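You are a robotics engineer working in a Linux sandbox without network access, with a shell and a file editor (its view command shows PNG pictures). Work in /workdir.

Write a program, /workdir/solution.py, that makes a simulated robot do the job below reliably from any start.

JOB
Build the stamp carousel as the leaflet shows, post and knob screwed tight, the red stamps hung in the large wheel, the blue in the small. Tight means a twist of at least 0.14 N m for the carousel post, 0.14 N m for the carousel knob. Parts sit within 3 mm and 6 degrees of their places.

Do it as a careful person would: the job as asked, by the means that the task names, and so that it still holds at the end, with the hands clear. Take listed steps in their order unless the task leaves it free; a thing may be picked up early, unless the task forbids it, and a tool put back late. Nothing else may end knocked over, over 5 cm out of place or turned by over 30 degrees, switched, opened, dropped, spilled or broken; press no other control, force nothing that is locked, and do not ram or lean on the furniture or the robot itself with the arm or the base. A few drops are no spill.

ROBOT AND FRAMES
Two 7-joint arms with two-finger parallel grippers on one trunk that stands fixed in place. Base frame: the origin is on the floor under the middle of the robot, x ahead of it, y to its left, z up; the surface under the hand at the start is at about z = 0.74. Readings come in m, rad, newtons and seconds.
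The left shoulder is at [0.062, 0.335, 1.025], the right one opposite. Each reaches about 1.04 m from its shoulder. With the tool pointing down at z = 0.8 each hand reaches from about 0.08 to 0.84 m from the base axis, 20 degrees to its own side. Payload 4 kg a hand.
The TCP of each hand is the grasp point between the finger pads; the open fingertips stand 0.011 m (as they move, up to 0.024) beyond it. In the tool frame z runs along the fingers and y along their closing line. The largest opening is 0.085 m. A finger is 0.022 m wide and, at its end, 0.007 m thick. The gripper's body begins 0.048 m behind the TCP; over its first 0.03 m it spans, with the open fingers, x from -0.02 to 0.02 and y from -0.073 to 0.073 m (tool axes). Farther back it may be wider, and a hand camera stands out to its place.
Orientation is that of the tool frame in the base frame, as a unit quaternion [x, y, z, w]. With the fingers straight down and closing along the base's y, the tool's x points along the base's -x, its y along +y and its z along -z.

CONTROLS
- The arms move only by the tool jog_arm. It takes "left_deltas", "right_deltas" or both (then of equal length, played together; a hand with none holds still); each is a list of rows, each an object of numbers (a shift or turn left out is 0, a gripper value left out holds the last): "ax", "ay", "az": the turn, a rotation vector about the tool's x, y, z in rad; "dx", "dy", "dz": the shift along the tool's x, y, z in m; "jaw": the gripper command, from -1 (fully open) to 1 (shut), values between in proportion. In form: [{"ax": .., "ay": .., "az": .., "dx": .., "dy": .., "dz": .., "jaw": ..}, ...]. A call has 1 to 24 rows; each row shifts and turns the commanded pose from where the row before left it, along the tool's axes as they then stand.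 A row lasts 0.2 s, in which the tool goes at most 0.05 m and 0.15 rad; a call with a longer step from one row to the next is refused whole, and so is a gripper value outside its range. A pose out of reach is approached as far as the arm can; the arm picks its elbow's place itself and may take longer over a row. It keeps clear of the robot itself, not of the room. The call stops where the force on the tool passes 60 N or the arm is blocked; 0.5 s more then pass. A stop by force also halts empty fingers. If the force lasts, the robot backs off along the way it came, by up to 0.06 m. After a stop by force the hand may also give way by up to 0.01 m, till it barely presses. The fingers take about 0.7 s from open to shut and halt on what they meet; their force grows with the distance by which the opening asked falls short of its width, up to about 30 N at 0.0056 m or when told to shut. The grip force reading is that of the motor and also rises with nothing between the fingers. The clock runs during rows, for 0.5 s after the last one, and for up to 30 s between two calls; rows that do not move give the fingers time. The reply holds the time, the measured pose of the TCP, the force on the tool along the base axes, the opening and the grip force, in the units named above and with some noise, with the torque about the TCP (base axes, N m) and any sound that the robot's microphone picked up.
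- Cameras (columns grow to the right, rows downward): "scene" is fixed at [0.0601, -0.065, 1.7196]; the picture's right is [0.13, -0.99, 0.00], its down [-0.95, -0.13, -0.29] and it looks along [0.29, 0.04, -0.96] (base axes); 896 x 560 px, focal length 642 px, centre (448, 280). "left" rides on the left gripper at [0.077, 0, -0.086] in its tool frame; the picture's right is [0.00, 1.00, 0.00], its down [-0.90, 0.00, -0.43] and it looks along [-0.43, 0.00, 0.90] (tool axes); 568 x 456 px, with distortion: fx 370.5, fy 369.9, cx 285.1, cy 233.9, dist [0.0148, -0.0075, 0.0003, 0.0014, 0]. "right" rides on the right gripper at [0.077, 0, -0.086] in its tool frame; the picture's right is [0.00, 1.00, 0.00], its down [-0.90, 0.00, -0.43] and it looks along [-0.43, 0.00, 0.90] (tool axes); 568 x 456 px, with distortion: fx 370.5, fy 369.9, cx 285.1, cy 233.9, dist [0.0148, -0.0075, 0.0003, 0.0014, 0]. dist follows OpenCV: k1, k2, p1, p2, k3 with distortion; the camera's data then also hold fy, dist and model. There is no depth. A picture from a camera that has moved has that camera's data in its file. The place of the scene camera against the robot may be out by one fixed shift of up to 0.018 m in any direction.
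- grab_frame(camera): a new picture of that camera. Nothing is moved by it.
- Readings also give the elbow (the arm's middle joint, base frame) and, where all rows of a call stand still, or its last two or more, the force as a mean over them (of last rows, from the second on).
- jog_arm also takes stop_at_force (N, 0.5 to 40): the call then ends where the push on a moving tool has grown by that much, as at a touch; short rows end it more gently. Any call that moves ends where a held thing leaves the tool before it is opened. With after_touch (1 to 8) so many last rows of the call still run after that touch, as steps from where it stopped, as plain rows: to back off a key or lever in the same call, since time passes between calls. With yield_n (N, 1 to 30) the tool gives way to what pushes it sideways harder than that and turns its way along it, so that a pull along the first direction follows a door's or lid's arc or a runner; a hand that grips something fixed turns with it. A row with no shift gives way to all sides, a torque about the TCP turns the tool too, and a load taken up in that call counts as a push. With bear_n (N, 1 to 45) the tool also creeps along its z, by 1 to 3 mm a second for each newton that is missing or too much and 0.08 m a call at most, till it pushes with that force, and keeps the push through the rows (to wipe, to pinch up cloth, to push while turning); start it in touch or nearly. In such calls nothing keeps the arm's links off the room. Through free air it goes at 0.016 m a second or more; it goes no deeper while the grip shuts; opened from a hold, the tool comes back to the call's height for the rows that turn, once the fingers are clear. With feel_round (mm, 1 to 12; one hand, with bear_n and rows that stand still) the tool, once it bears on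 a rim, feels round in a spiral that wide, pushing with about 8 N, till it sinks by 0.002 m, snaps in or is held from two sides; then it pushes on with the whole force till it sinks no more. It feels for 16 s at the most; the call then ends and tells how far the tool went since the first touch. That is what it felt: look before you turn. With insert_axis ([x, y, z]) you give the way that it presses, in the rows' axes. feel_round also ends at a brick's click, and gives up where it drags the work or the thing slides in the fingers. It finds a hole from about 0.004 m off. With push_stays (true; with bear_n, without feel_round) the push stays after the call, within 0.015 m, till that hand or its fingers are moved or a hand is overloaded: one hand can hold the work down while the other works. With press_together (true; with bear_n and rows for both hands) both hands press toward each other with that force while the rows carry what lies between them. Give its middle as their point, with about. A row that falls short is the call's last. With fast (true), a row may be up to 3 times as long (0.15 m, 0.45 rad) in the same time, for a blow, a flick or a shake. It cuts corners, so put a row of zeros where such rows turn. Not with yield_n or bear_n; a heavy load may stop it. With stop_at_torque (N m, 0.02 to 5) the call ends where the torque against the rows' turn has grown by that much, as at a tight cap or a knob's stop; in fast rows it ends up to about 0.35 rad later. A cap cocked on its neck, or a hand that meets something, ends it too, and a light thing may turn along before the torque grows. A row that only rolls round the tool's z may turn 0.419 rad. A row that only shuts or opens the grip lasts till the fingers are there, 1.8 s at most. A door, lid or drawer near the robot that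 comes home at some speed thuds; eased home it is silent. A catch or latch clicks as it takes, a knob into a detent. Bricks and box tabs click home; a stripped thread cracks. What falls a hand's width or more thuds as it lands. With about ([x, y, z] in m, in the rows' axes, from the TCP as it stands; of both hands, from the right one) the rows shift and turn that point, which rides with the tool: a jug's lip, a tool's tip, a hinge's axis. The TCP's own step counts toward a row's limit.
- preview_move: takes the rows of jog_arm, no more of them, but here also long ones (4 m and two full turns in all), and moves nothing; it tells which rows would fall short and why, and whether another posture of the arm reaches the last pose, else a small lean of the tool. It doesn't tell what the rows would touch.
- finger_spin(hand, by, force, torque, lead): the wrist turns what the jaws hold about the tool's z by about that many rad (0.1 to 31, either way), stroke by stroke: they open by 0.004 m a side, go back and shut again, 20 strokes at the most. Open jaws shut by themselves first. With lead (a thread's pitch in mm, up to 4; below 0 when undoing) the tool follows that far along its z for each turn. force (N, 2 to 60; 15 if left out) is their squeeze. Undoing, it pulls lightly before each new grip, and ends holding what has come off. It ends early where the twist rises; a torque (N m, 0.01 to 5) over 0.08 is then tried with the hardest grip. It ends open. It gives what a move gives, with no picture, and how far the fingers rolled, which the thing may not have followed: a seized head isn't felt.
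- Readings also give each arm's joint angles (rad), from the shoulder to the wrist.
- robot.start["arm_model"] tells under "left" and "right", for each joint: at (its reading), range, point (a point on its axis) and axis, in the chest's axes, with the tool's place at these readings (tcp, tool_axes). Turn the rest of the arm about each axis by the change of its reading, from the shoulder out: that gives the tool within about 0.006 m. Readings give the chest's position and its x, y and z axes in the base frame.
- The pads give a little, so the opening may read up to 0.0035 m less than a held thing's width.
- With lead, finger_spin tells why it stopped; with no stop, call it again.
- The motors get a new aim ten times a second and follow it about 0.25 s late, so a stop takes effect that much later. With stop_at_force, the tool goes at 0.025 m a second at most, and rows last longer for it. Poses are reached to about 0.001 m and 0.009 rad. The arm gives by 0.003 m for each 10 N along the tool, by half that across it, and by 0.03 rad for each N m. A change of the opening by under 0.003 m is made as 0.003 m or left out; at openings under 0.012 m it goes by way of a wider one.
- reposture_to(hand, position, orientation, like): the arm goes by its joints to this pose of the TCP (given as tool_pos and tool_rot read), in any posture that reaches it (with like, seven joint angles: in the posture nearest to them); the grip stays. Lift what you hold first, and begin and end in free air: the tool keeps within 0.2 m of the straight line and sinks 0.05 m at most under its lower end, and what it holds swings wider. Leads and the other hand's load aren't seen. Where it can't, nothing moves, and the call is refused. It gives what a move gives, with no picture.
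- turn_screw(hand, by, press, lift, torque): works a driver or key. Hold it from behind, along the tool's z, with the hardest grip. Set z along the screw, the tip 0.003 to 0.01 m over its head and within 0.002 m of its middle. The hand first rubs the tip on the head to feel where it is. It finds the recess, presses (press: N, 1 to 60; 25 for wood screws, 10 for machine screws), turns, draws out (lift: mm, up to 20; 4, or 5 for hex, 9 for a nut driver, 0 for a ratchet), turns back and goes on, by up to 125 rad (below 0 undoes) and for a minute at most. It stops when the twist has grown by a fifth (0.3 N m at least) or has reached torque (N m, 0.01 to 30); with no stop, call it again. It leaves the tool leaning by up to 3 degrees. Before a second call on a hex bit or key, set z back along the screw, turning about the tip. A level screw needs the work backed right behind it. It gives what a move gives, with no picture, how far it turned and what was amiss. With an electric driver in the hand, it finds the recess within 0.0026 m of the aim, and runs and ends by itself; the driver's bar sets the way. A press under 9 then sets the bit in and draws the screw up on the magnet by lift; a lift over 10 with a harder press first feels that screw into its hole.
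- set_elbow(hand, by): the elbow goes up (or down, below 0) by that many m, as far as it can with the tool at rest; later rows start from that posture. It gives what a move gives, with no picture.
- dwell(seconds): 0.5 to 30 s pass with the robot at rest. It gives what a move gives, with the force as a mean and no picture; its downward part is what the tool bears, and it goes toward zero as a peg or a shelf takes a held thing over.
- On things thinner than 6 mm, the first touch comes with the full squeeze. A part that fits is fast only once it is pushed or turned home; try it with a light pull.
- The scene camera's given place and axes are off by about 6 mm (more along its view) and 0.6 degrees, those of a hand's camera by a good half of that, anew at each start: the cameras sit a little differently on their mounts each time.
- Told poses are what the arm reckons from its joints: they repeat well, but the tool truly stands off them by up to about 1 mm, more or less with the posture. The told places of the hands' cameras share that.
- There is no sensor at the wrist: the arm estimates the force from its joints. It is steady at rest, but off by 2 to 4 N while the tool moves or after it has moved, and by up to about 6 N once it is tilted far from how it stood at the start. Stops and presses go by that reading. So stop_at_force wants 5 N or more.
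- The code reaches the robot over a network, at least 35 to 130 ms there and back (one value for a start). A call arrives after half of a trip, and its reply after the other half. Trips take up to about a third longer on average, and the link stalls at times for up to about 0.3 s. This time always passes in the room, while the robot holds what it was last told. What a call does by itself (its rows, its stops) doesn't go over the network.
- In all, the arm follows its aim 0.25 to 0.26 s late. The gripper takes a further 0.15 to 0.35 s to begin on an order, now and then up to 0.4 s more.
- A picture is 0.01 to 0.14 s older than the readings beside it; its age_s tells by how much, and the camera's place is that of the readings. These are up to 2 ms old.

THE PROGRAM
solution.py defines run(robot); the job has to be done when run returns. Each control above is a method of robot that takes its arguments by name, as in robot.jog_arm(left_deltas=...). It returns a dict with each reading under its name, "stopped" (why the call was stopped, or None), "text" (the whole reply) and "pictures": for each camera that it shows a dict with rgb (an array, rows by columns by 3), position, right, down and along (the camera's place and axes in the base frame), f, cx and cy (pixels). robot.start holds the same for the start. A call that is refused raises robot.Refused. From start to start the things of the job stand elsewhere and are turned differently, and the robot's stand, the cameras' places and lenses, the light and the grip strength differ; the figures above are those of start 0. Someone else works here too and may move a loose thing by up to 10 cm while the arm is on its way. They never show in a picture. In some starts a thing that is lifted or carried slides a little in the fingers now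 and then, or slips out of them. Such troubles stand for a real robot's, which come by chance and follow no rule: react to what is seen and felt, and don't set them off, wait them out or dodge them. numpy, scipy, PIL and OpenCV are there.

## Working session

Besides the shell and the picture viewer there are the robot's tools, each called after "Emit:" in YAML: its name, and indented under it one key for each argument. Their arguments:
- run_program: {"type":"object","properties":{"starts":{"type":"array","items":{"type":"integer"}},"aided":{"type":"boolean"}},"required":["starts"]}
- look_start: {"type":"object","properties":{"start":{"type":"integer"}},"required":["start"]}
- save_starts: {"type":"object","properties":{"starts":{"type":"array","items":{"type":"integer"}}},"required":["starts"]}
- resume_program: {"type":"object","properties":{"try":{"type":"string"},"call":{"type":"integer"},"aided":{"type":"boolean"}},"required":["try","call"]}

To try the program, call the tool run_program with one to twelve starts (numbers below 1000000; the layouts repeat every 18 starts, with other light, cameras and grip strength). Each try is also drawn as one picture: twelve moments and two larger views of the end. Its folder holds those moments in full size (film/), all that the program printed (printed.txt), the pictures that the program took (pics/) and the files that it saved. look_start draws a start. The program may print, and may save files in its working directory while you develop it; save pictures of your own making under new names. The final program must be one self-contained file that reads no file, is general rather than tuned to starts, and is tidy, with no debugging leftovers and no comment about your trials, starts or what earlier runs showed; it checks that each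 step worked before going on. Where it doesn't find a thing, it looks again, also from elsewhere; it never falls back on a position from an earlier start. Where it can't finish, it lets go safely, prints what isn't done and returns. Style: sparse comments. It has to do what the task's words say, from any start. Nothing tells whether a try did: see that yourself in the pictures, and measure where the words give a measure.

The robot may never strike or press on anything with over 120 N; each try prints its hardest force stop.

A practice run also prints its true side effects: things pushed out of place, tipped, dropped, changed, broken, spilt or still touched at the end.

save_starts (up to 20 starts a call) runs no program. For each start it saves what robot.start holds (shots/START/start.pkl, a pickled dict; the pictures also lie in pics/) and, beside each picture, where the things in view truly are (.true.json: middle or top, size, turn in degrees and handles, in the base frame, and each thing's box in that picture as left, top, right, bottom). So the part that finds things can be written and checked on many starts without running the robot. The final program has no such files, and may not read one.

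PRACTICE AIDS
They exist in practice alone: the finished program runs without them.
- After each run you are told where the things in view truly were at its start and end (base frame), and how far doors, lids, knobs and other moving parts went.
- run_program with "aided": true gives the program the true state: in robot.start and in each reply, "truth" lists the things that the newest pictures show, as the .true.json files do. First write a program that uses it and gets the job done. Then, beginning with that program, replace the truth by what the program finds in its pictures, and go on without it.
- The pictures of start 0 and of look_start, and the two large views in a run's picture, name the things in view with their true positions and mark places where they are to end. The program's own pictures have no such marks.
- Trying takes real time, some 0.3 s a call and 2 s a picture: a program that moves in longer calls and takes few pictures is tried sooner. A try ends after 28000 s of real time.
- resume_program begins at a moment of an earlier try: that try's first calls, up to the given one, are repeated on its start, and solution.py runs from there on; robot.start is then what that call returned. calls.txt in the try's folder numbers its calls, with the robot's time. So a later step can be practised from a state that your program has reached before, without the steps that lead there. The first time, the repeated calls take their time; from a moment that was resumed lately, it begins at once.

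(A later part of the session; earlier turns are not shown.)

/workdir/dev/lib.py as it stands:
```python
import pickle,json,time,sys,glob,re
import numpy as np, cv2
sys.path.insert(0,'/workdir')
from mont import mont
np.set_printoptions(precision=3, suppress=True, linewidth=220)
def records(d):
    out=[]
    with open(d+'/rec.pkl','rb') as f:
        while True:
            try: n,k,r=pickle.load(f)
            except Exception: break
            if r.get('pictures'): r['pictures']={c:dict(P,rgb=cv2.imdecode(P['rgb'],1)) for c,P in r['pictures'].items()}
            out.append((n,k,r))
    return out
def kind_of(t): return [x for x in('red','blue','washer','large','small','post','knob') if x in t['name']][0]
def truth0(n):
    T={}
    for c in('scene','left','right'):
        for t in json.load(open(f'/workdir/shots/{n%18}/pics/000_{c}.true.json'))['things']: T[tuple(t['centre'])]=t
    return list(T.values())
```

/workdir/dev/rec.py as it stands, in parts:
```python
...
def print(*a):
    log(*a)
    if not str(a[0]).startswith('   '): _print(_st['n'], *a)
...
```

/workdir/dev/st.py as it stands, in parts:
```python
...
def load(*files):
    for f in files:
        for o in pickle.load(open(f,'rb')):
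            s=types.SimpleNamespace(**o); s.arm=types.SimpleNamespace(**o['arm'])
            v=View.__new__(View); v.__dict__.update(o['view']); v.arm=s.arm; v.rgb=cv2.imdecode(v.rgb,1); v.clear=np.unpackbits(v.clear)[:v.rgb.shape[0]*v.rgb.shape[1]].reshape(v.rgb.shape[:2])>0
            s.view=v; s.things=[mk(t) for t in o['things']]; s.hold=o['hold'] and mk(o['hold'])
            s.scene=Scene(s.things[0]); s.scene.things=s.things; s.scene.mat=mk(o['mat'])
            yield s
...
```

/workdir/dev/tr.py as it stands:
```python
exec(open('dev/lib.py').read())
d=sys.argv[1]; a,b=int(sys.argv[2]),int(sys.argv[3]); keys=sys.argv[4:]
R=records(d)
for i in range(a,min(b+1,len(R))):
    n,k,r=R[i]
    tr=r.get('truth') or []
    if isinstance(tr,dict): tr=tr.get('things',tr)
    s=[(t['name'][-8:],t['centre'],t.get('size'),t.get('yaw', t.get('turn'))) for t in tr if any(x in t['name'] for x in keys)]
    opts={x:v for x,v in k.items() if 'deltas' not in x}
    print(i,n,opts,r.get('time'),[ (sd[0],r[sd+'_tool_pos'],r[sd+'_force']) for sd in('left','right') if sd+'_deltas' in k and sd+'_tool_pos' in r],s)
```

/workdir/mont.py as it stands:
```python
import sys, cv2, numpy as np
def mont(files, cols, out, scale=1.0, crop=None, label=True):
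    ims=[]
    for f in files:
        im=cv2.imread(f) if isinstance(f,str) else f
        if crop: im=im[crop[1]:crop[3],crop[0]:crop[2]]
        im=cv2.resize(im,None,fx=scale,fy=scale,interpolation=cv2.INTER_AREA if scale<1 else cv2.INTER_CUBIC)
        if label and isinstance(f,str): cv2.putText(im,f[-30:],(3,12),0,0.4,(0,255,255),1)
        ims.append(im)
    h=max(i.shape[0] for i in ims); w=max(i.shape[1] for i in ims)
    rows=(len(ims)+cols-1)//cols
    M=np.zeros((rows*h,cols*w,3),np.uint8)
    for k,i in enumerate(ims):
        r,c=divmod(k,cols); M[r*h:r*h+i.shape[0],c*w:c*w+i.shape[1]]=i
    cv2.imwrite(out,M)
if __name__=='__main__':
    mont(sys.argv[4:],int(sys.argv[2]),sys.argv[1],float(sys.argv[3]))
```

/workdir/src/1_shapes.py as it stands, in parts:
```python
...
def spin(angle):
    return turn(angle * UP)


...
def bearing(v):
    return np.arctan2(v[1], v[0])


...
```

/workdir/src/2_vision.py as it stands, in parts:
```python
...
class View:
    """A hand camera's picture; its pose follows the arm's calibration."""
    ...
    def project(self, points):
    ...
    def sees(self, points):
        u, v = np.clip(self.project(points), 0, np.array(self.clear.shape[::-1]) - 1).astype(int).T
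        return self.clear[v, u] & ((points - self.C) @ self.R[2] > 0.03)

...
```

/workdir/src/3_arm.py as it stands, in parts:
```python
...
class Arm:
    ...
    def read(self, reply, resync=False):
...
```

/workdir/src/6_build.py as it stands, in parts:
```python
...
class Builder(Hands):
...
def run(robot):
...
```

```bash
cd /workdir && grep -v '   try' runs/012_start2/log.txt | cut -c1-190 | grep -v -e sight -e '  grip' -e '   slot' | awk '$1>180'
```

```text
 182  270 hang red 3 right [ 0.47  -0.119  0.865 -2.635 -0.001] off [0.842 0.348 0.4  ] [0.3, 1.5, 1.6]
 185  272    track large [0.521 0.281] 28.9 0.78 0.41
 185  272    hung [0.765 1.061 0.   ] 0.76 0.6
 187  275 pick red right [ 0.387 -0.014  0.819 -2.356  0.   ] room 0.0138
 197  290    hold [1.141 0.668 0.   ] -0.0 [0.71 0.68 0.68 0.69 0.13 0.7  0.7 ] 0.51
 197  290    track large [ 0.663 -0.973] 29.2 0.78 0.3
 199  294 hang red 5 right [ 0.574 -0.12   0.865 -0.538 -0.001] off [0.24  0.477 0.496] [-0.2, 0.6, 0.6]
 202  297    track large [-0.626  0.451] 28.4 0.79 0.34
 202  297    hung [-0.134  1.363  0.   ] 0.75 0.57
 204  302 pick red right [ 0.393  0.099  0.819 -2.88   0.   ] room 0.03
 213  313    hold [-0.148  0.245  0.   ] 0.0 [0.76 0.76 0.76 0.77 0.14 0.75 0.75] 0.51
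 213  313    track large [0.188 0.631] 29.7 0.77 0.28
 215  318 hang red 2 right [ 0.472 -0.059  0.865 -3.671  0.   ] off [1.05  0.721 0.7  ] [-0.4, 1.1, 2.8]
 218  320    track large [0.059 0.412] 29.1 0.79 0.3
 218  320    hung [ 1.003 -0.308  0.   ] 0.76 0.6
 220  323 pick post right [ 0.613 -0.23   0.822 -3.665  0.   ] room 0.03
 229  337    hold [ 0.835 -1.176  0.   ] 0.0 [0.67 0.69 0.69 0.69 0.14 0.7  0.69] 0.3
 229  337    track large [-0.266 -0.525] 28.9 0.82 0.46
 230  338 mount post right [ 0.524 -0.09   0.947 -2.116  0.004] off [0.28  0.268]
 231  342       short right [ 0.524 -0.09   0.935 -2.116  0.004] [1.115 1.008 6.209] [-0.2, 0.5, 8.9] 
 231  342    lowered 5.602940249236132 [-0.2, 0.5, 8.9]
 232  350       | the right tool went since the first touch: [-0.0022, -0.0031, -0.0066]
 232  350    felt [ 0.522 -0.092  0.935] [1.3, -1.6, -0.1]
 233  352    eased [ 0.522 -0.092  0.935] [1.3, -1.4, -0.7]
 234  402       | fingers rolled: 12.566
 234  402       | strokes: 5
 234  402    spun 12.566 5 [ 0.523 -0.09   0.932] 0.0385 None
 235  468       | fingers rolled: 11.903
 235  468       | strokes: 6
 235  468    spun 11.903 6 [ 0.523 -0.09   0.932] 0.0385 the twist at the wrist rose to the torque asked for
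 236  481       | fingers rolled: 0.297
 236  481       | strokes: 2
 236  481    spun 0.297 2 [ 0.523 -0.09   0.932] 0.0388 the twist at the wrist rose to the torque asked for
 237  493       | fingers rolled: 0.0
 237  493       | strokes: 2
 237  493    spun 0.0 2 [ 0.523 -0.089  0.932] 0.0374 the twist at the wrist rose to the torque asked for
 240  496    mounted [0.022 0.282 0.   ] 0.71 0.81
 242  502 pick washer right [ 0.477 -0.235  0.778 -2.88   0.   ] room 0.0089
 252  516    hold [ 2.067 -0.006  0.   ] 0.0 [0.77 0.78 0.79 0.79 0.16 0.82 0.83] 0.61
 252  516    track post [ 0.097 -1.83 ] -46.7 0.72 0.77
 253  518 mount washer right [ 0.524 -0.091  0.996 -1.117 -0.001] off [0.225 0.237]
 256  526    lowered -0.8964206433453858 [0.6, -0.8, 1.1]
 259  529    mounted [-1.165  2.278  0.   ] 0.71 0.82
 262  531    track post [-0.06  0.03] -46.7 0.64 0.37
 264  534 pick small right [ 0.581 -0.341  0.78  -1.309  0.   ] room 0.0081
 273  548    hold [ 0.092 -0.344 -0.926] -0.0 [0.71 0.78 0.78 0.3  0.22 0.78 0.78] 0.48
 274  549 mount small right [ 0.524 -0.09   1.006 -1.362  0.004] off [0.194 0.095]
 277  558    lowered 0.023361716587011472 [0.3, 0.9, 4.8]
 280  560    mounted [-0.012  0.789  0.   ] 0.8 0.77
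 282  564 pick blue right [ 0.439 -0.367  0.819 -1.571  0.   ] room 0.0169
 291  575    hold [-0.148 -0.389 -0.   ] 0.0 [0.66 0.65 0.64 0.61 0.14 0.65 0.65] 0.51
 291  575    track small [0.04  0.995] -0.5 0.81 0.61
 293  580 hang blue 3 right [ 0.522 -0.127  0.968 -1.58   0.004] off [ 0.554  0.592 -0.504] [1.3, 0.6, 1.9]
 296  582    track small [-0.435  0.774] 0.1 0.83 0.82
 296  582    hung [-0.55   0.923  0.   ] 0.75 0.6
 298  587 pick blue right [ 0.491 -0.338  0.819 -2.88   0.   ] room 0.03
 307  599       short right [ 0.392 -0.088  0.96  -3.14   0.004] [  65.16  -109.764  -22.45 ] [0.0, -0.9, 1.4] 
 307  599 Trying again: the blue stamp slipped out of the fingers.
 307  599 search 0 ['blue'] [ 0.456 -0.199  0.919]
 316  608    track large [ 0.281 -0.714] 29.5 0.82 0.66
 316  608    track small [0.635 0.315] 0.1 0.77 0.86
 318  614 pick blue right [ 0.393 -0.25   0.819 -2.618  0.   ] room 0.03
 327  626    hold [-0.598  0.333 -0.   ] 0.0 [0.75 0.76 0.75 0.76 0.07 0.76 0.76] 0.52
 327  626    track small [-0.347  0.378] -0.1 0.75 0.5
 329  630 hang blue 2 right [ 0.486 -0.09   0.968 -3.143  0.003] off [-0.28   0.683 -0.395] [1.2, 0.0, 0.5]
 332  633    track small [ 0.144 -0.096] -0.0 0.81 0.71
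 332  633    hung [0.793 0.602 0.   ] 0.76 0.58
 334  638 pick blue right [ 0.489 -0.209  0.819 -4.451  0.   ] room 0.0096
 345  657    hold [ 2.215 -0.552  0.   ] -0.0 [0.76 0.68 0.68 0.68 0.11 0.77 0.76] 0.48
 345  657    track small [-0.297 -0.574] -0.3 0.77 0.48
 347  661 hang blue 0 right [ 0.562 -0.091  0.968 -0.455 -0.001] off [ 0.383  1.495 -0.202] [2.5, -1.8, -0.1]
 350  664    track small [-0.466  0.051] 1.0 0.79 0.64
 350  664    hung [-0.423  0.462  0.   ] 0.76 0.6
 353  674 pick blue right [ 0.667 -0.173  0.81  -4.451  0.   ] room 0.0274
 363  688    hold [ 0.41  -0.038 -0.   ] 0.0 [0.83 0.84 0.84 0.84 0.1  0.84 0.84] 0.51
 363  688    track small [ 1.059 -0.067] 0.9 0.8 0.39
 365  692 hang blue 1 right [ 0.523 -0.05   0.969 -4.697  0.   ] off [-0.826  1.414 -0.803] [1.4, -0.1, -0.6]
 368  695    track small [-0.158 -0.095] 0.7 0.77 0.55
 368  695    hung [ 0.081 -0.406  0.   ] 0.74 0.6
 370  701       short right [ 0.456  0.049  0.843 -3.142  0.   ] [ 0.248  1.844 -0.9  ] [1.9, -1.3, 0.6] 
 370  701 pick knob right [ 0.456  0.049  0.79  -3.142  0.   ] room 0.0088
 377  710       short right [ 0.455  0.049  0.82  -3.142  0.   ] [-0.127 -0.386  0.9  ] [2.4, -1.3, 0.8] 
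 377  710 Trying again: the knob slipped out of the fingers.
 377  710 search 0 ['knob'] [0.455 0.05  0.803]
 387  720    track large [-0.406  0.127] 29.6 0.73 0.37
 387  720    track small [-0.246 -0.008] 0.7 0.45 0.07
 387  720    track small [-0.246 -0.008] 0.7 0.45 0.07
 389  728 pick knob right [ 0.455  0.052  0.79  -2.094  0.   ] room 0.0159
 398  740    hold [-0.278  0.068 -0.   ] 0.0 [0.73 0.76 0.76 0.42 0.13 0.74 0.69] 0.56
 398  740    track small [-0.282  0.785] 0.7 0.73 0.38
 401  743 mount knob right [ 0.523 -0.09   1.017 -2.118 -0.001] off [-0.253  0.198]
 403  747    lowered 0.30228436410417725 [0.3, -0.5, 3.4]
 404  798       | fingers rolled: 12.566
 404  798       | strokes: 5
 404  798    spun 12.566 5 [ 0.523 -0.09   1.007] 0.0441 None
 405  858       | fingers rolled: 12.566
 405  858       | strokes: 5
 405  858    spun 12.566 5 [ 0.523 -0.09   1.005] 0.0437 None
 406  926       | fingers rolled: 11.903
 406  926       | strokes: 6
 406  926    spun 11.903 6 [ 0.523 -0.09   1.004] 0.0437 the twist at the wrist rose to the torque asked for
 407  938       | fingers rolled: 0.035
 407  938       | strokes: 2
 407  938    spun 0.035 2 [ 0.523 -0.089  1.005] 0.0423 the twist at the wrist rose to the torque asked for
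 408  950       | fingers rolled: 0.035
 408  950       | strokes: 2
 408  950    spun 0.035 2 [ 0.523 -0.089  1.005] 0.0423 the twist at the wrist rose to the torque asked for
 411  953    mounted [ 0.841 -1.084  0.   ] 0.87 1.0
 421  969    track large [ 0.559 -0.546] 30.3 0.84 0.98
 421  969    track small [-0.105  0.216] 0.9 0.74 1.61
 421  969 The carousel is built.
```

View /workdir/view/a.png

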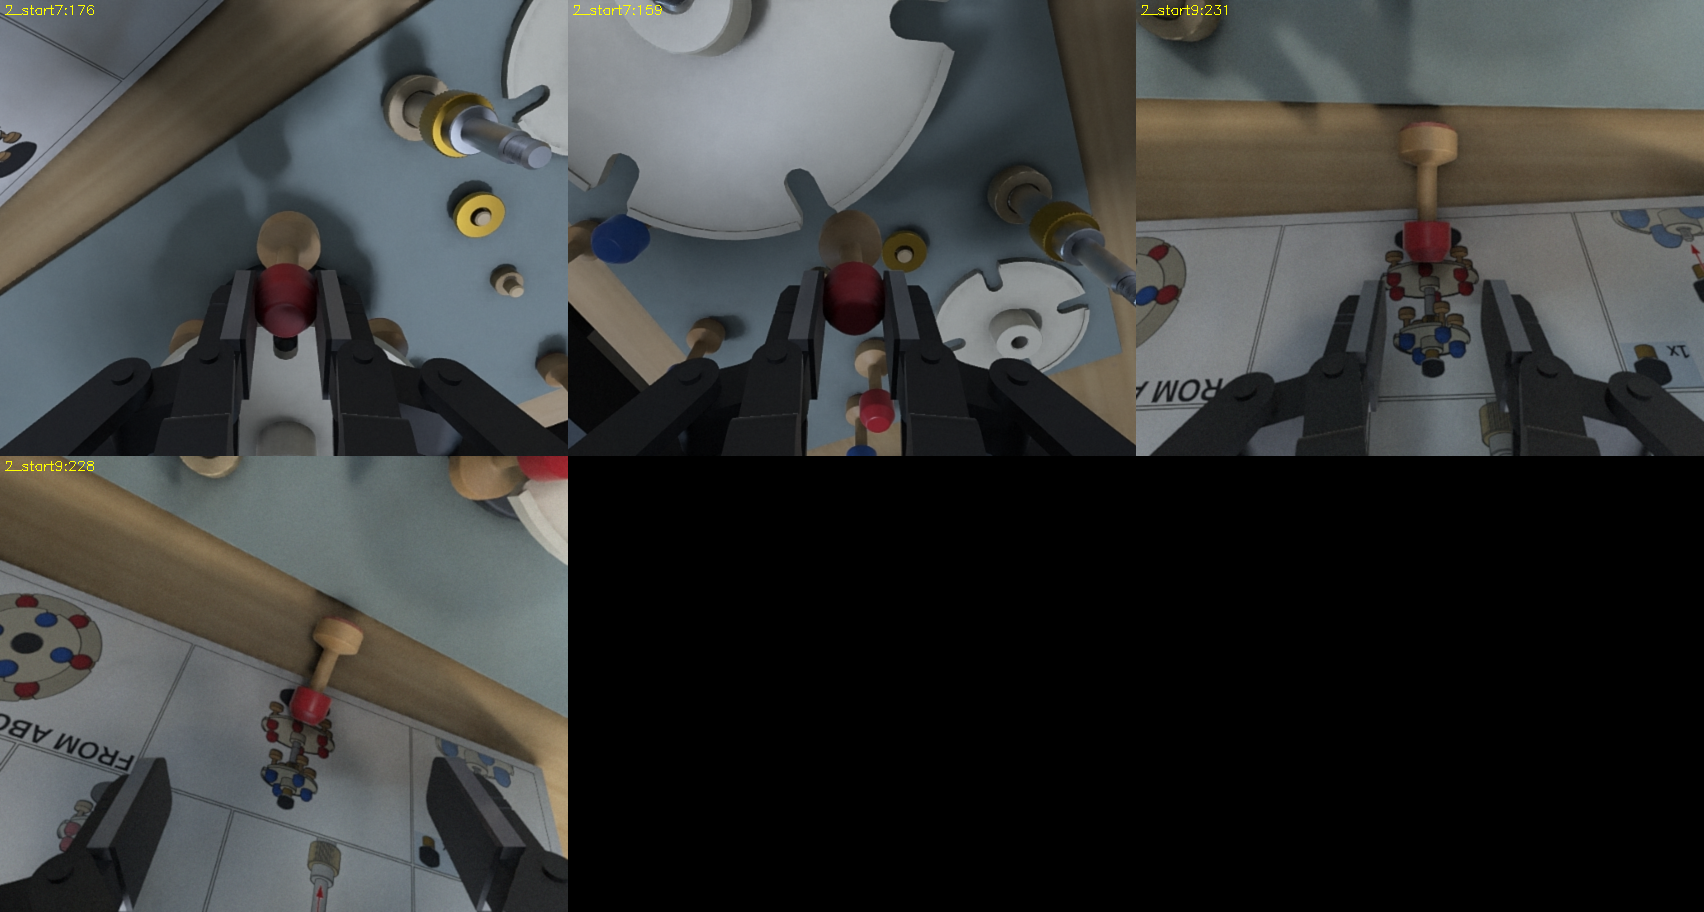

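```bash
cd /workdir && cat dev/replay.py dev/st.py dev/fake.py; ls dev; cat runs/012_start9/calls.txt | sed -n 225,236p | cut -c1-300
```

```text
"""Replays a recorded run with the code that made it and dumps the states at chosen hooks."""
exec(open('dev/lib.py').read())
exec(open(sys.argv[1]).read())
import copy as _c
def dump_state(B,arm,view,extra):
    v=dict(view.__dict__); v.pop('arm')
    th=[dict(t.__dict__) for t in B.scene.things]
    return dict(view=v,things=th,held=B.scene.things.index(arm.held) if arm.held else None,hold=arm.hold and dict(arm.hold.__dict__),
        arm=dict(side=arm.side,p=arm.p,R=arm.R,eye=arm.eye,bias=arm.bias,opening=arm.opening,pose=arm.pose),mat=dict(B.scene.mat.__dict__),call=st['i'],truth=R[st['i']][2].get('truth'),**extra)
out=[]
for d in sys.argv[3:]:
    R=records(d); st={'i':0}
    class Rb:
        start=R[0][2]
        class Refused(Exception): pass
        def __getattr__(s,name):
            def g(**k):
                st['i']+=1
                if st['i']>=len(R): raise KeyboardInterrupt
                n,kk,r=R[st['i']]; assert n==name,(st,n,name)
                if 'refused' in r: raise s.Refused(r['refused'])
                return r
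            return g
    _ch,_si=Hands.check_hold,Hands.sight
    def ch(B,arm,view):
        out.append(_c.deepcopy(dump_state(B,arm,view,dict(what='hold',run=d)))); _ch(B,arm,view)
    def si(B,arm,thing,leeway):
        look=arm.look
        def lk():
            v=look(); out.append(_c.deepcopy(dump_state(B,arm,v,dict(what='sight',run=d,target=B.scene.things.index(thing))))); return v
        arm.look=lk
        try: return _si(B,arm,thing,leeway)
        finally: del arm.look
    Hands.check_hold,Hands.sight=ch,si
    _p=print; print=lambda *a:None
    try: run(Rb())
    except (KeyboardInterrupt,AssertionError) as e: _p('end',e)
    print=_p; Hands.check_hold,Hands.sight=_ch,_si
    print(d,st,len(R),len(out))
for o in out: o['view']['rgb']=cv2.imencode('.png',o['view']['rgb'])[1]; o['view']['clear']=np.packbits(o['view']['clear'])
pickle.dump(out,open(sys.argv[2],'wb'))
exec(open('dev/lib.py').read())
exec(''.join(open(f).read() for f in sorted(glob.glob('src/*.py'))))
import types
def mk(d):
    t=Thing.__new__(Thing); t.__dict__.update(d); return t
def load(*files):
    for f in files:
        for o in pickle.load(open(f,'rb')):
            s=types.SimpleNamespace(**o); s.arm=types.SimpleNamespace(**o['arm'])
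            v=View.__new__(View); v.__dict__.update(o['view']); v.arm=s.arm; v.rgb=cv2.imdecode(v.rgb,1); v.clear=np.unpackbits(v.clear)[:v.rgb.shape[0]*v.rgb.shape[1]].reshape(v.rgb.shape[:2])>0
            s.view=v; s.things=[mk(t) for t in o['things']]; s.hold=o['hold'] and mk(o['hold'])
            s.scene=Scene(s.things[0]); s.scene.things=s.things; s.scene.mat=mk(o['mat'])
            yield s
HEIGHT={'red':.062,'blue':.062,'washer':.005,'knob':.033,'post':.114,'large':.022,'small':.022}
def true_of(s,t):
    tr=s.truth['things'] if isinstance(s.truth,dict) else s.truth
    c=t.at(HEIGHT[t.kind]/2)
    cand=[x for x in tr if any(k in x['name'] for k in HEIGHT) and 'foot' not in x['name'] and kind_of(x)==t.kind]
    return min(cand,key=lambda x:np.linalg.norm(c-x['centre']),default=None)
def draw(s,things,scale=3,size=110):
    v=s.view; c=v.project(things[0].at(HEIGHT.get(things[0].kind,0.05)/2)[None])[0].astype(int)
    x0,y0=np.clip(c-size,0,np.array(v.rgb.shape[1::-1])-2*size)
    im=cv2.resize(v.rgb[y0:y0+2*size,x0:x0+2*size,::-1],None,fx=scale,fy=scale,interpolation=cv2.INTER_CUBIC)
    im=(255*(im/255.)**0.7).astype(np.uint8)
    for t,col in zip(things,[(0,255,0),(0,0,255),(255,255,0)]):
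        m=Match(v,t,s.scene.without(*[x for x in s.things if x.kind==t.kind and np.linalg.norm(x.o-t.o)<0.02]),1.2)
        if m.shown>0:
            for p in v.project(m.points): cv2.circle(im,tuple(((p-[x0,y0]+0.5)*scale).astype(int)),1,col,-1)
    cv2.putText(im,'%s %d'%(s.run[-6:],s.call),(4,14),0,0.5,(0,255,255),1)
    return im
def sheet(ims,name,c=3):
    H,W=ims[0].shape[:2]; M=np.zeros((H*-(-len(ims)//c),W*c,3),np.uint8)
    for j,i in enumerate(ims): M[j//c*H:j//c*H+H,j%c*W:j%c*W+W]=i
    cv2.imwrite('view/'+name+'.png',M)
"""Kinematic stand-in: the survey pictures come from a recording, the rest is skipped."""
exec(open('dev/lib.py').read())
exec(''.join(open(f).read() for f in sorted(glob.glob('src/*.py'))))
log=print
d=sys.argv[1]; R=records(d)
class Rb:
    start=R[0][2]
    class Refused(Exception): pass
B=Builder(Rb)
arms={a.side:a for a in B.arms}; pics=[]; last=R[0][2]
for nm,k,r in R[1:]:
    if nm=='grab_frame': pics.append((last,r['pictures'][k['camera']]))
    elif 'left_tool_pos' in r: last=r
def look(a):
    r,P=pics.pop(0); a.read(r,True); return View(P,a)
Arm.look=look; Arm.can=lambda *a:True
def mv(a,*path,**k): a.pose=path[-1]; a.p=a.pose[:3]; a.R=frame(a.pose); return True
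Arm.move=mv
t=time.time(); B.survey(); print(time.time()-t)
e1.py
e2.py
e3.py
e4.py
fake.py
lib.py
meas.py
pic.py
rec.py
replay.py
s1.py
st.py
st010a.pkl
st010b.pkl
t_cal.py
t_det.py
t_hold.py
t_hold2.py
t_spots.py
tr.py
v0.py
v010.py
x_kin.py
x_knob.py
x_lib.py
x_lib2.py
225 319.9 s grab_frame
226 320.1 s preview_move
227 321.3 s jog_arm
228 321.4 s grab_frame
229 323.9 s preview_move
230 326.0 s jog_arm
231 326.1 s grab_frame
232 329.7 s jog_arm
233 333.1 s jog_arm
234 333.2 s preview_move
235 335.9 s jog_arm
236 336.1 s grab_frame
```

```bash
cd /workdir && cat src/*.py > dev/v012.py && cat > dev/upto.py <<'E'
"""upto.py code.py dir call... : replays a run with the code that made it; pickles the Builder just after each call given."""
exec(open('dev/lib.py').read())
exec(open(sys.argv[1]).read())
d=sys.argv[2]; stops=sorted(map(int,sys.argv[3:])); R=records(d); st={'i':0}
class Rb:
    start=R[0][2]
    class Refused(Exception): pass
    def __getattr__(s,name):
        def g(**k):
            if st['i'] in stops:
                B=Bs[0]; keep=B.robot
                for x in [B]+B.arms: x.robot=None
                pickle.dump(B,open('dev/B_%s_%d.pkl'%(d.split('/')[-1],st['i']),'wb'))
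                for x in [B]+B.arms: x.robot=keep
                if st['i']==stops[-1]: raise KeyboardInterrupt
            st['i']+=1
            n,kk,r=R[st['i']]; assert n==name,(st,n,name)
            if 'refused' in r: raise s.Refused(r['refused'])
            return r
        return g
Bs=[]; _i=Builder.__init__
def ini(s,r): _i(s,r); Bs.append(s)
Builder.__init__=ini
try: run(Rb())
except KeyboardInterrupt: pass
E
cat > dev/cur.py <<'E'
exec(open('dev/lib.py').read())
exec(''.join(open(f).read() for f in sorted(glob.glob('src/*.py'))))
log=print
def state(name):
    B=pickle.load(open('dev/B_%s.pkl'%name,'rb'))
    fresh=Builder.__new__(Builder)
    class Rb:
        start=records('runs/'+name.rsplit('_',1)[0])[0][2]
        class Refused(Exception): pass
    fresh=Builder(Rb)
    for k,v in fresh.__dict__.items(): B.__dict__.setdefault(k,v)
    for a,f in zip(B.arms,fresh.arms):
        for k,v in f.__dict__.items(): a.__dict__.setdefault(k,v)
    return B
def view_of(B,R,i):
    side=R[i][1]['camera']; arm=[a for a in B.arms if a.side==side][0]
    j=i
    while side+'_tool_pos' not in R[j][2]: j-=1
    a=copy.copy(arm); a.held=None; a.read(R[j][2],True); v=View(R[i][2]['pictures'][side],a); return v
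E
time python dev/upto.py dev/v012.py runs/012_start9 41 229 251; ls dev/*.pkl
```

```text
Trying again: the left hand was stopped on its way.
dev/B_012_start9_41.pkl
dev/st010a.pkl
dev/st010b.pklTraceback (most recent call last):
  File "/workdir/dev/upto.py", line 24, in <module>
    try: run(Rb())
         ~~~^^^^^^
  File "<string>", line 1445, in run
  File "<string>", line 1419, in do
  File "<string>", line 1154, in recover
  File "<string>", line 554, in creep
  File "<string>", line 551, in move
  File "<string>", line 551, in <genexpr>
  File "<string>", line 536, in jog
  File "<string>", line 529, in send
  File "/workdir/dev/upto.py", line 17, in g
    n,kk,r=R[st['i']]; assert n==name,(st,n,name)
                              ^^^^^^^
AssertionError: ({'i': 145}, 'grab_frame', 'jog_arm')

real	0m11.939s
user	0m12.924s
sys	0m0.422s
```

```bash
cd /workdir && cat > dev/t_leaf.py <<'E'
exec(open('dev/cur.py').read())
B=state('012_start9_41'); R=records('runs/012_start9')
S=B.scene; print(S.leaflet[0], np.degrees(bearing(S.leaflet[1][:,0])))
vs=[view_of(B,R,i) for i in range(len(R)) if R[i][0]=='grab_frame' and (4<i<41 or 219<i<252)]
def sample(v,pts):
    uv=v.project(pts.reshape(-1,3)).astype(np.float32).reshape(*pts.shape[:2],2)
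    g=np.log(v.rgb.mean(2).astype(np.float32)+12)
    im=cv2.remap(g,uv,None,cv2.INTER_LINEAR); ok=v.sees(pts.reshape(-1,3)).reshape(pts.shape[:2])
    im=im-cv2.GaussianBlur(im,None,6)
    return cv2.GaussianBlur(im,None,1),ok
def score(dx,lean,dyaw):
    u,w=np.meshgrid(np.arange(-0.18,0.18,0.0015),np.arange(0.005,0.16,0.0015))
    L=np.stack([dx+w*np.sin(lean),u,w*np.cos(lean)],-1)@(S.leaflet[1]@spin(dyaw)).T+S.leaflet[0]
    ims=[sample(v,L) for v in vs]
    n=sum(o for _,o in ims); m=sum(i*o for i,o in ims); q=sum(i*i*o for i,o in ims)
    return ((m*m-q)[n>1]).sum()/((q*(n-1))[n>1]).sum()
from scipy.optimize import minimize
for l in (26,35,45,55): print(l,[round(score(dx,np.radians(l),0),3) for dx in(-0.01,-0.005,0,0.005,0.01)])
r=minimize(lambda x:-score(x[0]*1e-3,np.radians(x[1]),np.radians(x[2])),[0,26,0],method='Nelder-Mead',options=dict(initial_simplex=[[0,26,0],[4,26,0],[0,30,0],[0,26,2]],xatol=.1,fatol=1e-3)); print(r.x,r.fun)
E
python dev/t_leaf.py; python dev/tr.py runs/012_start9 229 233 'red knob' | cut -c1-400;  python - <<'E'
exec(open('/workdir/dev/lib.py').read())
R=records('/workdir/runs/012_start9'); print(R[232][2]['text'][:1500])
E
```

```text
[ 0.663 -0.049  0.74 ] 4.004172940709375
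26 [np.float64(0.269), np.float64(0.285), np.float64(0.31), np.float64(0.302), np.float64(0.268)]
35 [np.float64(0.324), np.float64(0.289), np.float64(0.271), np.float64(0.24), np.float64(0.204)]
45 [np.float64(0.281), np.float64(0.223), np.float64(0.205), np.float64(0.182), np.float64(0.159)]
55 [np.float64(0.231), np.float64(0.174), np.float64(0.162), np.float64(0.147), np.float64(0.13)]
[ 0.879 26.284  0.656] -0.3118886262920336
229 preview_move {} None [] [('ob stamp', [0.422, -0.02, 0.826], [0.028, 0.028, 0.062], 70.0), ('ob stamp', [0.423, 0.041, 0.826], [0.028, 0.028, 0.062], -31.0), ('ob stamp', [0.527, 0.039, 0.826], [0.028, 0.028, 0.062], 86.0), ('ob stamp', [0.475, 0.069, 0.826], [0.028, 0.028, 0.062], 167.0), ('ob stamp', [0.525, -0.022, 0.826], [0.028, 0.028, 0.062], 117.0), ('ob stamp', [0.642, -0.026, 0.766], 
230 jog_arm {} 326.0 [('l', [0.6619, -0.0247, 0.8434], [-1.2, -0.3, -1.4])] [('ob stamp', [0.422, -0.02, 0.826], [0.028, 0.028, 0.062], 70.0), ('ob stamp', [0.423, 0.041, 0.826], [0.028, 0.028, 0.062], -31.0), ('ob stamp', [0.527, 0.039, 0.826], [0.028, 0.028, 0.062], 86.0), ('ob stamp', [0.475, 0.069, 0.826], [0.028, 0.028, 0.062], 167.0), ('ob stamp', [0.525, -0.022, 0.826], [0.028, 0.028, 0.062
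231 grab_frame {'camera': 'left'} None [] [('ob stamp', [0.422, -0.02, 0.826], [0.028, 0.028, 0.062], 70.0), ('ob stamp', [0.423, 0.041, 0.826], [0.028, 0.028, 0.062], -31.0), ('ob stamp', [0.527, 0.039, 0.826], [0.028, 0.028, 0.062], 86.0), ('ob stamp', [0.475, 0.069, 0.826], [0.028, 0.028, 0.062], 167.0), ('ob stamp', [0.525, -0.022, 0.826], [0.028, 0.028, 0.062], 117.0), ('ob stamp', [0.642, -0
232 jog_arm {'stop_at_force': 8} 329.7 [('l', [0.6623, -0.0256, 0.7986], [-1.3, 1.3, -0.2])] [('ob stamp', [0.422, -0.02, 0.826], [0.028, 0.028, 0.062], 70.0), ('ob stamp', [0.423, 0.041, 0.826], [0.028, 0.028, 0.062], -31.0), ('ob stamp', [0.527, 0.039, 0.826], [0.028, 0.028, 0.062], 86.0), ('ob stamp', [0.475, 0.069, 0.826], [0.028, 0.028, 0.062], 167.0), ('ob stamp', [0.525, -0.022, 0.826], [0.
233 jog_arm {'stop_at_force': 8} 333.1 [('l', [0.6611, -0.0256, 0.8589], [-0.5, -0.3, -1.1])] [('ob stamp', [0.422, -0.02, 0.826], [0.028, 0.028, 0.062], 70.0), ('ob stamp', [0.423, 0.041, 0.826], [0.028, 0.028, 0.062], -31.0), ('ob stamp', [0.527, 0.039, 0.826], [0.028, 0.028, 0.062], 86.0), ('ob stamp', [0.475, 0.069, 0.826], [0.028, 0.028, 0.062], 167.0), ('ob stamp', [0.525, -0.022, 0.826], [0
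time: 329.7
left_tool_pos: [0.6623, -0.0256, 0.7986]
left_tool_rot: [-0.011, 1.0, 0.001, 0.0]
left_force: [-1.3, 1.3, -0.2]
left_torque: [-0.24, -0.2, 0.02]
left_opening: 0.0346
left_grasp_force: 0.1
left_joint angles: [0.415, 1.248, -0.515, 0.571, 0.494, 1.391, 2.431]
left_elbow: [0.427, 0.1751, 1.161]
right_tool_pos: [0.379, -0.4996, 1.0794]
right_tool_rot: [0.814, 0.581, 0.0, 0.001]
right_force: [1.0, -1.6, 0.7]
right_torque: [0.16, 0.14, -0.05]
right_opening: 0.0387
right_grasp_force: 0.0
right_joint angles: [-0.862, 0.145, -0.433, 1.609, 0.063, 1.4, 1.663]
right_elbow: [0.0929, -0.3781, 1.4419]
left joints allow a turn about the tool's z of: [0.698, -5.76]
chest position: [0.0001, 0.0001, 1.0249]
chest axes: [[1.0, 0.0, 0.0], [0.0, 1.0, 0.0], [0.0, 0.0, 1.0]]
stopped in row 14 (left hand): the force on the tool changed by as much as was asked; the commanded pose now lies on the row's line, as far along as the tool got
```

```bash
cd /workdir && ls runs; for d in runs/00[4-9]* ; do [ -f $d/rec.pkl ] && echo $d $(wc -l < $d/calls.txt); done; python - <<'E'
exec(open('/workdir/dev/lib.py').read())
H={'red':.031,'blue':.031,'knob':.0165}
for n in range(18):
    for t in truth0(n):
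        if any(k in t['name'] for k in H) and 'stamp' in t['name'] or 'carousel knob' in t['name']:
            k=kind_of(t); z=t['centre'][2]-H[k]
            if min(abs(z-0.749),abs(z-0.74))>0.0012: print(n,t['name'],t['centre'],t['size'],{x:t[x] for x in t if x not in('name','centre','size','box')})
E
```

```text
002_start2
003_start0
004_start0
005_start3
006_start3
007_start3
008_start17
008_start5
008_start8
009_start0
009_start1
009_start12
009_start13
009_start15
009_start4
009_start6
009_start9
010_start0
010_start2
010_start3
010_start7
011_start3
012_start13
012_start2
012_start7
012_start9
runs/008_start17 58
runs/008_start5 59
runs/008_start8 59
runs/009_start0 29
runs/009_start1 29
runs/009_start12 29
runs/009_start13 29
runs/009_start15 30
runs/009_start4 29
runs/009_start6 30
runs/009_start9 29
0 red knob stamp [0.322, 0.313, 0.752] [0.028, 0.028, 0.062] {'yaw': 22.0, 'tilt': 94, 'foot_top_z': [0.734, 0.771]}
0 blue knob stamp [0.602, -0.143, 0.751] [0.024, 0.024, 0.062] {'yaw': 88.0, 'tilt': 91, 'foot_top_z': [0.734, 0.769]}
1 blue knob stamp [0.318, -0.175, 0.751] [0.024, 0.024, 0.062] {'yaw': 91.0, 'tilt': 91, 'foot_top_z': [0.736, 0.766]}
5 red knob stamp [0.638, 0.128, 0.752] [0.028, 0.028, 0.062] {'yaw': -86.0, 'tilt': 94, 'foot_top_z': [0.734, 0.771]}
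9 red knob stamp [0.404, 0.366, 0.752] [0.028, 0.028, 0.062] {'yaw': -158.0, 'tilt': 94, 'foot_top_z': [0.734, 0.771]}
9 red knob stamp [0.642, -0.026, 0.766] [0.028, 0.028, 0.062] {'yaw': 21.0, 'tilt': 62, 'foot_top_z': [0.737, 0.794]}
12 red knob stamp [0.331, 0.307, 0.752] [0.028, 0.028, 0.062] {'yaw': 176.0, 'tilt': 94, 'foot_top_z': [0.731, 0.774]}
13 carousel knob [0.723, 0.022, 0.758] [0.03, 0.03, 0.033] {'yaw': 84.0, 'tilt': 117, 'foot_top_z': [0.734, 0.782]}
```

```bash
cd /workdir && cat > dev/t_stale.py <<'E'
exec(open('dev/cur.py').read())
for d in ('runs/012_start7','runs/012_start13'):
    R=records(d); last=R[0][2]; out={'left':[],'right':[]}
    for i,(n,k,r) in enumerate(R):
        if n=='grab_frame':
            s=k['camera']; P=r['pictures'][s]; p=np.array(last[s+'_tool_pos']); Q=Rotation.from_quat(last[s+'_tool_rot']).as_matrix()
            A=np.array([P[x] for x in('right','down','along')])
            out[s].append(np.r_[i,(np.array(P['position'])-p)@Q*1000, Rotation.from_matrix(A@Q).as_rotvec()*1000])
            if i==3: print([x for x in r if x!='pictures'], {x:P[x] for x in P if x!='rgb'})
        elif 'left_tool_pos' in r: last=r
    for s in out:
        a=np.array(out[s]); m=np.median(a,0); print(d,s,m[1:], a.std(0)[1:], np.abs(a-m).max(0)[1:])
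        P=R[0][2]['pictures'][s]; Q=Rotation.from_quat(R[0][2][s+'_tool_rot']).as_matrix(); print('   start',(np.array(P['position'])-R[0][2][s+'_tool_pos'])@Q*1000, Rotation.from_matrix(np.array([P[x] for x in('right','down','along')])@Q).as_rotvec()*1000)
        for row in a:
            if np.abs(row-m)[1:4].max()>0.9: print('     ',int(row[0]),(row-m)[1:])
E
python dev/t_stale.py | head -90
```

```text
['stopped', 'text', 'taken', 'truth', 'real'] {'position': array([0.306, 0.028, 1.186]), 'right': array([-0.295,  0.955, -0.   ]), 'down': array([0.861, 0.267, 0.432]), 'along': array([ 0.413,  0.128, -0.902]), 'f': 370.5, 'cx': 285.1, 'cy': 233.9, 'fy': 369.9, 'dist': array([ 0.015, -0.007,  0.   ,  0.001,  0.   ]), 'model': 'radial', 'age_s': 0.104}
runs/012_start7 left [   76.314    -0.627   -86.647   348.905   349.379 -1542.372] [0.631 1.021 0.197 1.431 1.213 0.888] [1.652 2.686 0.686 4.316 3.251 3.137]
   start [ 77.198   1.254 -86.6  ] [  349.864   348.375 -1543.189]
      3 [ 0.689  1.792 -0.106  0.348 -0.536  0.751]
      6 [-0.153  1.284  0.078  1.571  0.76   0.635]
      9 [-0.022  1.894  0.047  1.117 -2.753  1.157]
      12 [0.545 2.015 0.091 0.958 0.142 1.48 ]
      15 [ 0.413  1.889 -0.261  0.158 -1.189  1.437]
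      21 [ 1.359 -0.15  -0.264 -1.955 -2.015 -0.247]
      81 [-0.142  1.919  0.247  0.3    0.632 -0.279]
      84 [-0.378  1.352  0.156  2.368  0.474  0.379]
      86 [-0.203  1.708  0.356  1.961  1.431 -0.517]
      88 [-0.228  1.519  0.356  2.203  1.092  0.456]
      92 [-0.255  1.423  0.056  2.075  1.052  0.012]
      99 [-0.481  1.233 -0.074  3.244 -1.507  0.222]
      102 [-0.115  1.27   0.155  2.082  0.797 -0.898]
      104 [-0.448  1.475  0.156  1.902  1.     0.396]
      106 [-0.787  1.534 -0.055 -0.196 -0.902  0.026]
      110 [-0.779  1.391 -0.076  0.387  0.082 -0.989]
      115 [-0.383  0.935 -0.176  1.808  0.236 -1.187]
      134 [-0.189  1.854 -0.135  0.381  0.931  0.584]
      136 [-0.276  1.904 -0.035 -0.039  0.633  0.65 ]
      138 [-0.289  1.754  0.006  1.337 -1.439  0.113]
      142 [ 0.243  1.747 -0.025  2.497 -0.842  0.111]
      147 [ 0.569  1.813  0.035  0.313  1.179 -1.397]
      150 [0.453 1.645 0.206 4.316 0.325 0.124]
      152 [ 0.194  2.058 -0.028 -0.406 -1.85  -1.826]
      154 [ 0.28   2.132  0.183 -0.533  0.603 -1.229]
      159 [ 1.117 -0.21  -0.024 -1.564 -0.412 -0.359]
      164 [ 1.286 -0.264 -0.021 -1.884 -1.478  0.107]
      167 [ 0.919 -0.832 -0.285  0.004 -1.42  -0.38 ]
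      188 [-0.712  1.252  0.209  1.862 -0.607 -1.339]
      191 [ 0.182  1.859  0.06   0.278 -2.653 -0.892]
      194 [ 0.633  2.38   0.15   2.275  1.477 -1.572]
      197 [ 0.465  1.635  0.208  0.92  -1.475 -0.251]
      203 [ 1.491  0.109  0.029 -2.983 -0.653  1.146]
      226 [-0.202  1.251  0.088  1.446  1.321 -0.403]
      229 [-0.262  1.921 -0.132  0.773 -0.751 -0.51 ]
      232 [ 0.902  1.847 -0.391  0.65   0.411 -0.34 ]
      235 [ 0.615  2.417  0.112  0.518  0.944 -1.423]
      241 [ 1.49  -0.148  0.189 -0.631 -2.419 -0.231]
      264 [-0.731  1.467 -0.101  0.41  -1.026  0.471]
      267 [-0.152  1.931  0.007  0.252  0.393 -0.543]
      270 [ 0.378  2.199  0.196  1.836 -1.199 -2.022]
      273 [ 0.586  1.962 -0.204  1.774 -0.47  -1.309]
      279 [ 1.278 -0.281 -0.085 -2.13  -0.408 -1.025]
      302 [-0.33   1.215 -0.191  2.339  0.615 -1.051]
      305 [-0.101  1.852 -0.096  0.415 -1.081  1.238]
      308 [ 0.573  1.594  0.12   3.045 -1.865 -0.212]
      311 [ 0.681  1.857 -0.279  2.606 -1.386  0.127]
      317 [ 1.447 -0.517 -0.035 -0.401 -2.345  0.465]
      322 [ 0.636 -1.113  0.132 -0.397 -0.124 -0.124]
      324 [ 0.586 -1.026  0.131 -0.759 -0.01  -0.098]
      340 [-0.54   1.296  0.13   1.529  2.306 -0.434]
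      343 [-0.023  1.717 -0.2    0.354 -2.5    0.433]
      346 [ 0.72   1.757 -0.005  2.036 -1.187  0.254]
      349 [ 0.221  1.476  0.145  1.029 -2.691  0.649]
      355 [ 1.165 -0.278 -0.229 -0.875 -2.053 -1.544]
      358 [ 0.687 -0.933 -0.505 -1.453 -1.925  0.661]
      362 [ 0.906 -0.827  0.143  0.04  -0.753 -1.011]
      381 [-0.751  1.84  -0.256  1.409  0.221 -0.274]
      384 [-0.149  2.686 -0.503  2.005 -0.193  0.194]
      387 [ 0.728  1.875 -0.029 -0.216  0.737 -0.564]
      393 [ 1.652 -0.354  0.132  0.196 -0.285 -0.002]
      416 [-0.418  1.089  0.049  3.218 -1.125 -1.83 ]
      419 [ 0.191  1.901 -0.264 -0.565 -2.747 -0.662]
      422 [ 0.456  2.182 -0.272 -0.635 -0.597 -0.468]
      425 [ 0.13   2.194  0.251  1.302 -0.691 -0.295]
      431 [ 1.414 -0.402  0.016 -1.347 -0.461  0.041]
      457 [-0.031  1.704  0.062 -0.466 -0.488  0.44 ]
      460 [ 0.678  2.045  0.186  1.63  -1.014  1.124]
      463 [ 0.506  1.583 -0.22   1.688  0.013 -0.232]
      469 [ 1.375 -0.085  0.032 -2.891 -1.901  0.292]
      489 [-0.929 -0.313 -0.03  -1.112 -1.02   0.577]
      492 [-0.394  1.112  0.047  2.068  1.086  0.362]
      495 [ 0.126  1.941  0.06   0.234 -1.051  1.331]
      498 [ 0.501  1.874  0.06   0.541 -1.47   0.022]
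      501 [0.579 1.869 0.311 2.522 0.235 0.979]
      507 [ 1.546 -0.145  0.016 -0.32  -3.251 -2.397]
      530 [-0.676  1.096 -0.128  1.641 -0.876  2.462]
      533 [ 0.136  2.108 -0.126 -1.166 -0.441 -1.561]
      536 [ 0.883  2.236 -0.106  0.091  1.523 -1.649]
      539 [ 0.378  1.875 -0.031  0.761 -1.107 -1.031]
      545 [ 1.187 -0.527 -0.209 -2.002 -1.95   0.537]
      556 [-1.057 -0.226  0.664 -0.008  1.622 -0.558]
      568 [-0.633  0.992  0.082  2.557  0.559  1.002]
      571 [ 0.326  1.433  0.106  2.778 -0.677 -0.084]
      574 [ 0.57   1.557  0.011  2.442 -0.832  1.6  ]
      577 [ 0.53   1.621 -0.339  0.92  -2.286 -0.182]
      583 [ 1.277 -0.457 -0.009 -1.979 -2.518  0.   ]Exception ignored on flushing sys.stdout:
BrokenPipeError: [Errno 32] Broken pipe
```

```bash
cd /workdir && cat > dev/t_stale.py <<'E'
exec(open('dev/cur.py').read())
for d in ('runs/012_start7','runs/012_start13','runs/012_start2','runs/012_start9'):
    R=records(d); last=R[0][2]; out={'left':[],'right':[]}
    for i,(n,k,r) in enumerate(R):
        if n=='grab_frame':
            s=k['camera']; P=r['pictures'][s]; p=np.array(last[s+'_tool_pos']); Q=Rotation.from_quat(last[s+'_tool_rot']).as_matrix()
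            out[s].append((i,p,Q,np.array(P['position']),np.array([P[x] for x in('right','down','along')])))
        elif 'left_tool_pos' in r: last=r
    for s in out:
        J=np.vstack([np.c_[Q,np.eye(3)[:,:2]] for _,p,Q,C,A in out[s]]); y=np.concatenate([(C-p)*1000 for _,p,Q,C,A in out[s]])
        x=np.linalg.lstsq(J,y,rcond=None)[0]; res=(y-J@x).reshape(-1,3)
        print(d,s,len(res),x,'res',res.std(0),np.abs(res).max(0))
        if d.endswith('7') and s=='left':
            for (i,p,Q,C,A),e in list(zip(out[s],res))[:40]: print('    ',i,p,round(bearing(Q[:,1])-np.pi/2,2),(C-p)*1000-Q@[77,0,-86.6],e)
E
python dev/t_stale.py | head -90
```

```text
runs/012_start7 left 183 [ 76.814  -0.001 -86.658  -0.445   1.143] res [0.211 0.218 0.197] [0.792 1.009 0.68 ]
     3 [0.38  0.049 1.1  ] 0.3 [-0.347  1.112  0.152] [-0.08  -0.085  0.094]
     6 [0.422 0.362 1.06 ] 1.39 [-0.499  0.942 -0.034] [-0.089 -0.385 -0.091]
     9 [0.302 0.253 1.06 ] 0.59 [-0.124  1.446  0.   ] [ 0.166  0.199 -0.058]
     12 [0.492 0.192 1.059] 0.4 [-0.408  1.333 -0.038] [-0.136  0.119 -0.096]
     15 [0.472 0.112 0.95 ] 0.4 [-0.239  1.267  0.313] [0.034 0.053 0.255]
     18 [0.472 0.112 0.99 ] -3.88 [-0.591  1.079 -0.187] [-0.01  -0.191 -0.245]
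     21 [0.472 0.112 0.97 ] -1.89 [-0.528  0.884  0.306] [-0.023 -0.083  0.248]
     81 [0.473 0.111 0.928] 1.1 [-0.776  1.324 -0.2  ] [-0.416  0.016 -0.258]
     84 [0.521 0.324 0.842] 1.3 [-0.419  1.217 -0.106] [-0.025 -0.105 -0.164]
     86 [0.521 0.322 0.78 ] 1.31 [-0.81   1.142 -0.306] [-0.415 -0.181 -0.364]
     88 [0.521 0.322 0.78 ] 1.3 [-0.619  1.117 -0.306] [-0.225 -0.205 -0.364]
     92 [0.474 0.111 0.918] 1.3 [-0.519  1.117 -0.006] [-0.125 -0.205 -0.064]
     99 [0.473 0.112 0.903] 1.3 [-0.277  1.285  0.123] [ 0.118 -0.038  0.064]
     102 [0.341 0.446 0.843] 1.31 [-0.41   0.942 -0.106] [-0.015 -0.381 -0.164]
     104 [0.341 0.445 0.811] 1.3 [-0.519  1.317 -0.106] [-0.125 -0.005 -0.164]
     106 [0.341 0.445 0.811] 1.3 [-0.487  1.659  0.11 ] [-0.092  0.337  0.052]
     110 [0.474 0.213 0.878] 1.57 [-0.759  1.466  0.128] [-0.316  0.137  0.069]
     115 [0.473 0.172 0.905] -4.71 [-0.314  1.066  0.227] [ 0.13  -0.263  0.169]
     118 [0.404 0.355 0.85 ] -4.45 [-0.038  1.44   0.739] [0.454 0.117 0.68 ]
     120 [0.405 0.354 0.819] -4.45 [-0.528  1.247 -0.084] [-0.036 -0.076 -0.142]
     122 [0.405 0.354 0.819] -4.45 [-0.528  1.247 -0.184] [-0.036 -0.076 -0.242]
     126 [0.385 0.162 0.878] -3.67 [-0.519  1.295  0.138] [0.086 0.058 0.078]
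     131 [0.42  0.14  0.904] -3.66 [-0.526  1.365  0.128] [0.08  0.129 0.068]
     134 [0.377 0.267 0.849] 1.05 [-0.625  1.371  0.188] [-0.274  0.067  0.13 ]
     136 [0.377 0.267 0.819] 1.05 [-0.625  1.471  0.088] [-0.274  0.167  0.03 ]
     138 [0.378 0.267 0.819] 1.05 [-0.489  1.407  0.045] [-0.138  0.104 -0.014]
     142 [0.561 0.159 0.878] 0.52 [-0.167  1.192  0.078] [ 0.116 -0.042  0.019]
     147 [0.527 0.14  0.909] 0.52 [-0.485  1.089  0.018] [-0.202 -0.145 -0.041]
     150 [0.314 0.225 0.85 ] 0.52 [-0.308  0.998 -0.157] [-0.025 -0.237 -0.214]
     152 [0.317 0.225 0.819] 0.53 [-0.292  1.484  0.081] [-0.01   0.248  0.023]
     154 [0.316 0.225 0.819] 0.53 [-0.405  1.506 -0.127] [-0.122  0.271 -0.185]
     159 [0.474 0.008 0.876] -2.01 [-0.576  0.745  0.07 ] [-0.051 -0.23   0.013]
     164 [0.47  0.048 0.904] -2.05 [-0.515  0.943  0.068] [ 0.017 -0.036  0.011]
     167 [0.349 0.134 0.849] -2.62 [-0.525  1.378  0.344] [0.082 0.327 0.286]
     169 [0.349 0.134 0.818] -2.62 [-0.68   1.111 -0.118] [-0.074  0.059 -0.175]
     171 [0.349 0.134 0.819] -2.62 [-0.78   1.111 -0.118] [-0.174  0.059 -0.175]
     176 [0.557 0.056 0.877] -3.71 [-0.67   1.376 -0.013] [-0.069  0.131 -0.071]
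     180 [0.532 0.251 0.845] -3.67 [-0.212  1.147  0.281] [ 0.393 -0.091  0.223]
     185 [0.533 0.251 0.858] -3.67 [-0.545  1.402 -0.067] [ 0.06   0.164 -0.125]
     188 [0.423 0.359 1.061] 1.39 [-0.368  1.487 -0.162] [ 0.043  0.161 -0.22 ]
runs/012_start7 right 16 [ 76.799  -0.017 -84.882  -1.51   -0.524] res [0.143 0.139 0.222] [0.324 0.262 0.506]
runs/012_start13 left 87 [ 76.017  -0.01  -84.818  -0.066  -0.953] res [0.191 0.186 0.151] [0.44  0.51  0.524]
runs/012_start13 right 33 [ 76.757   0.058 -85.14    1.266  -0.184] res [0.132 0.192 0.172] [0.403 0.427 0.452]
runs/012_start2 left 23 [ 76.739   0.06  -86.607   0.422   0.911] res [0.219 0.119 0.174] [0.505 0.264 0.368]
runs/012_start2 right 97 [ 76.783  -0.031 -85.109  -1.252   0.587] res [0.18  0.178 0.173] [0.499 0.38  0.485]
runs/012_start9 left 122 [ 76.786  -0.027 -86.738   1.368  -0.267] res [0.208 0.215 0.225] [0.676 0.625 0.762]
runs/012_start9 right 16 [ 76.808  -0.048 -84.746   0.501   1.838] res [0.171 0.169 0.179] [0.398 0.366 0.374]
```

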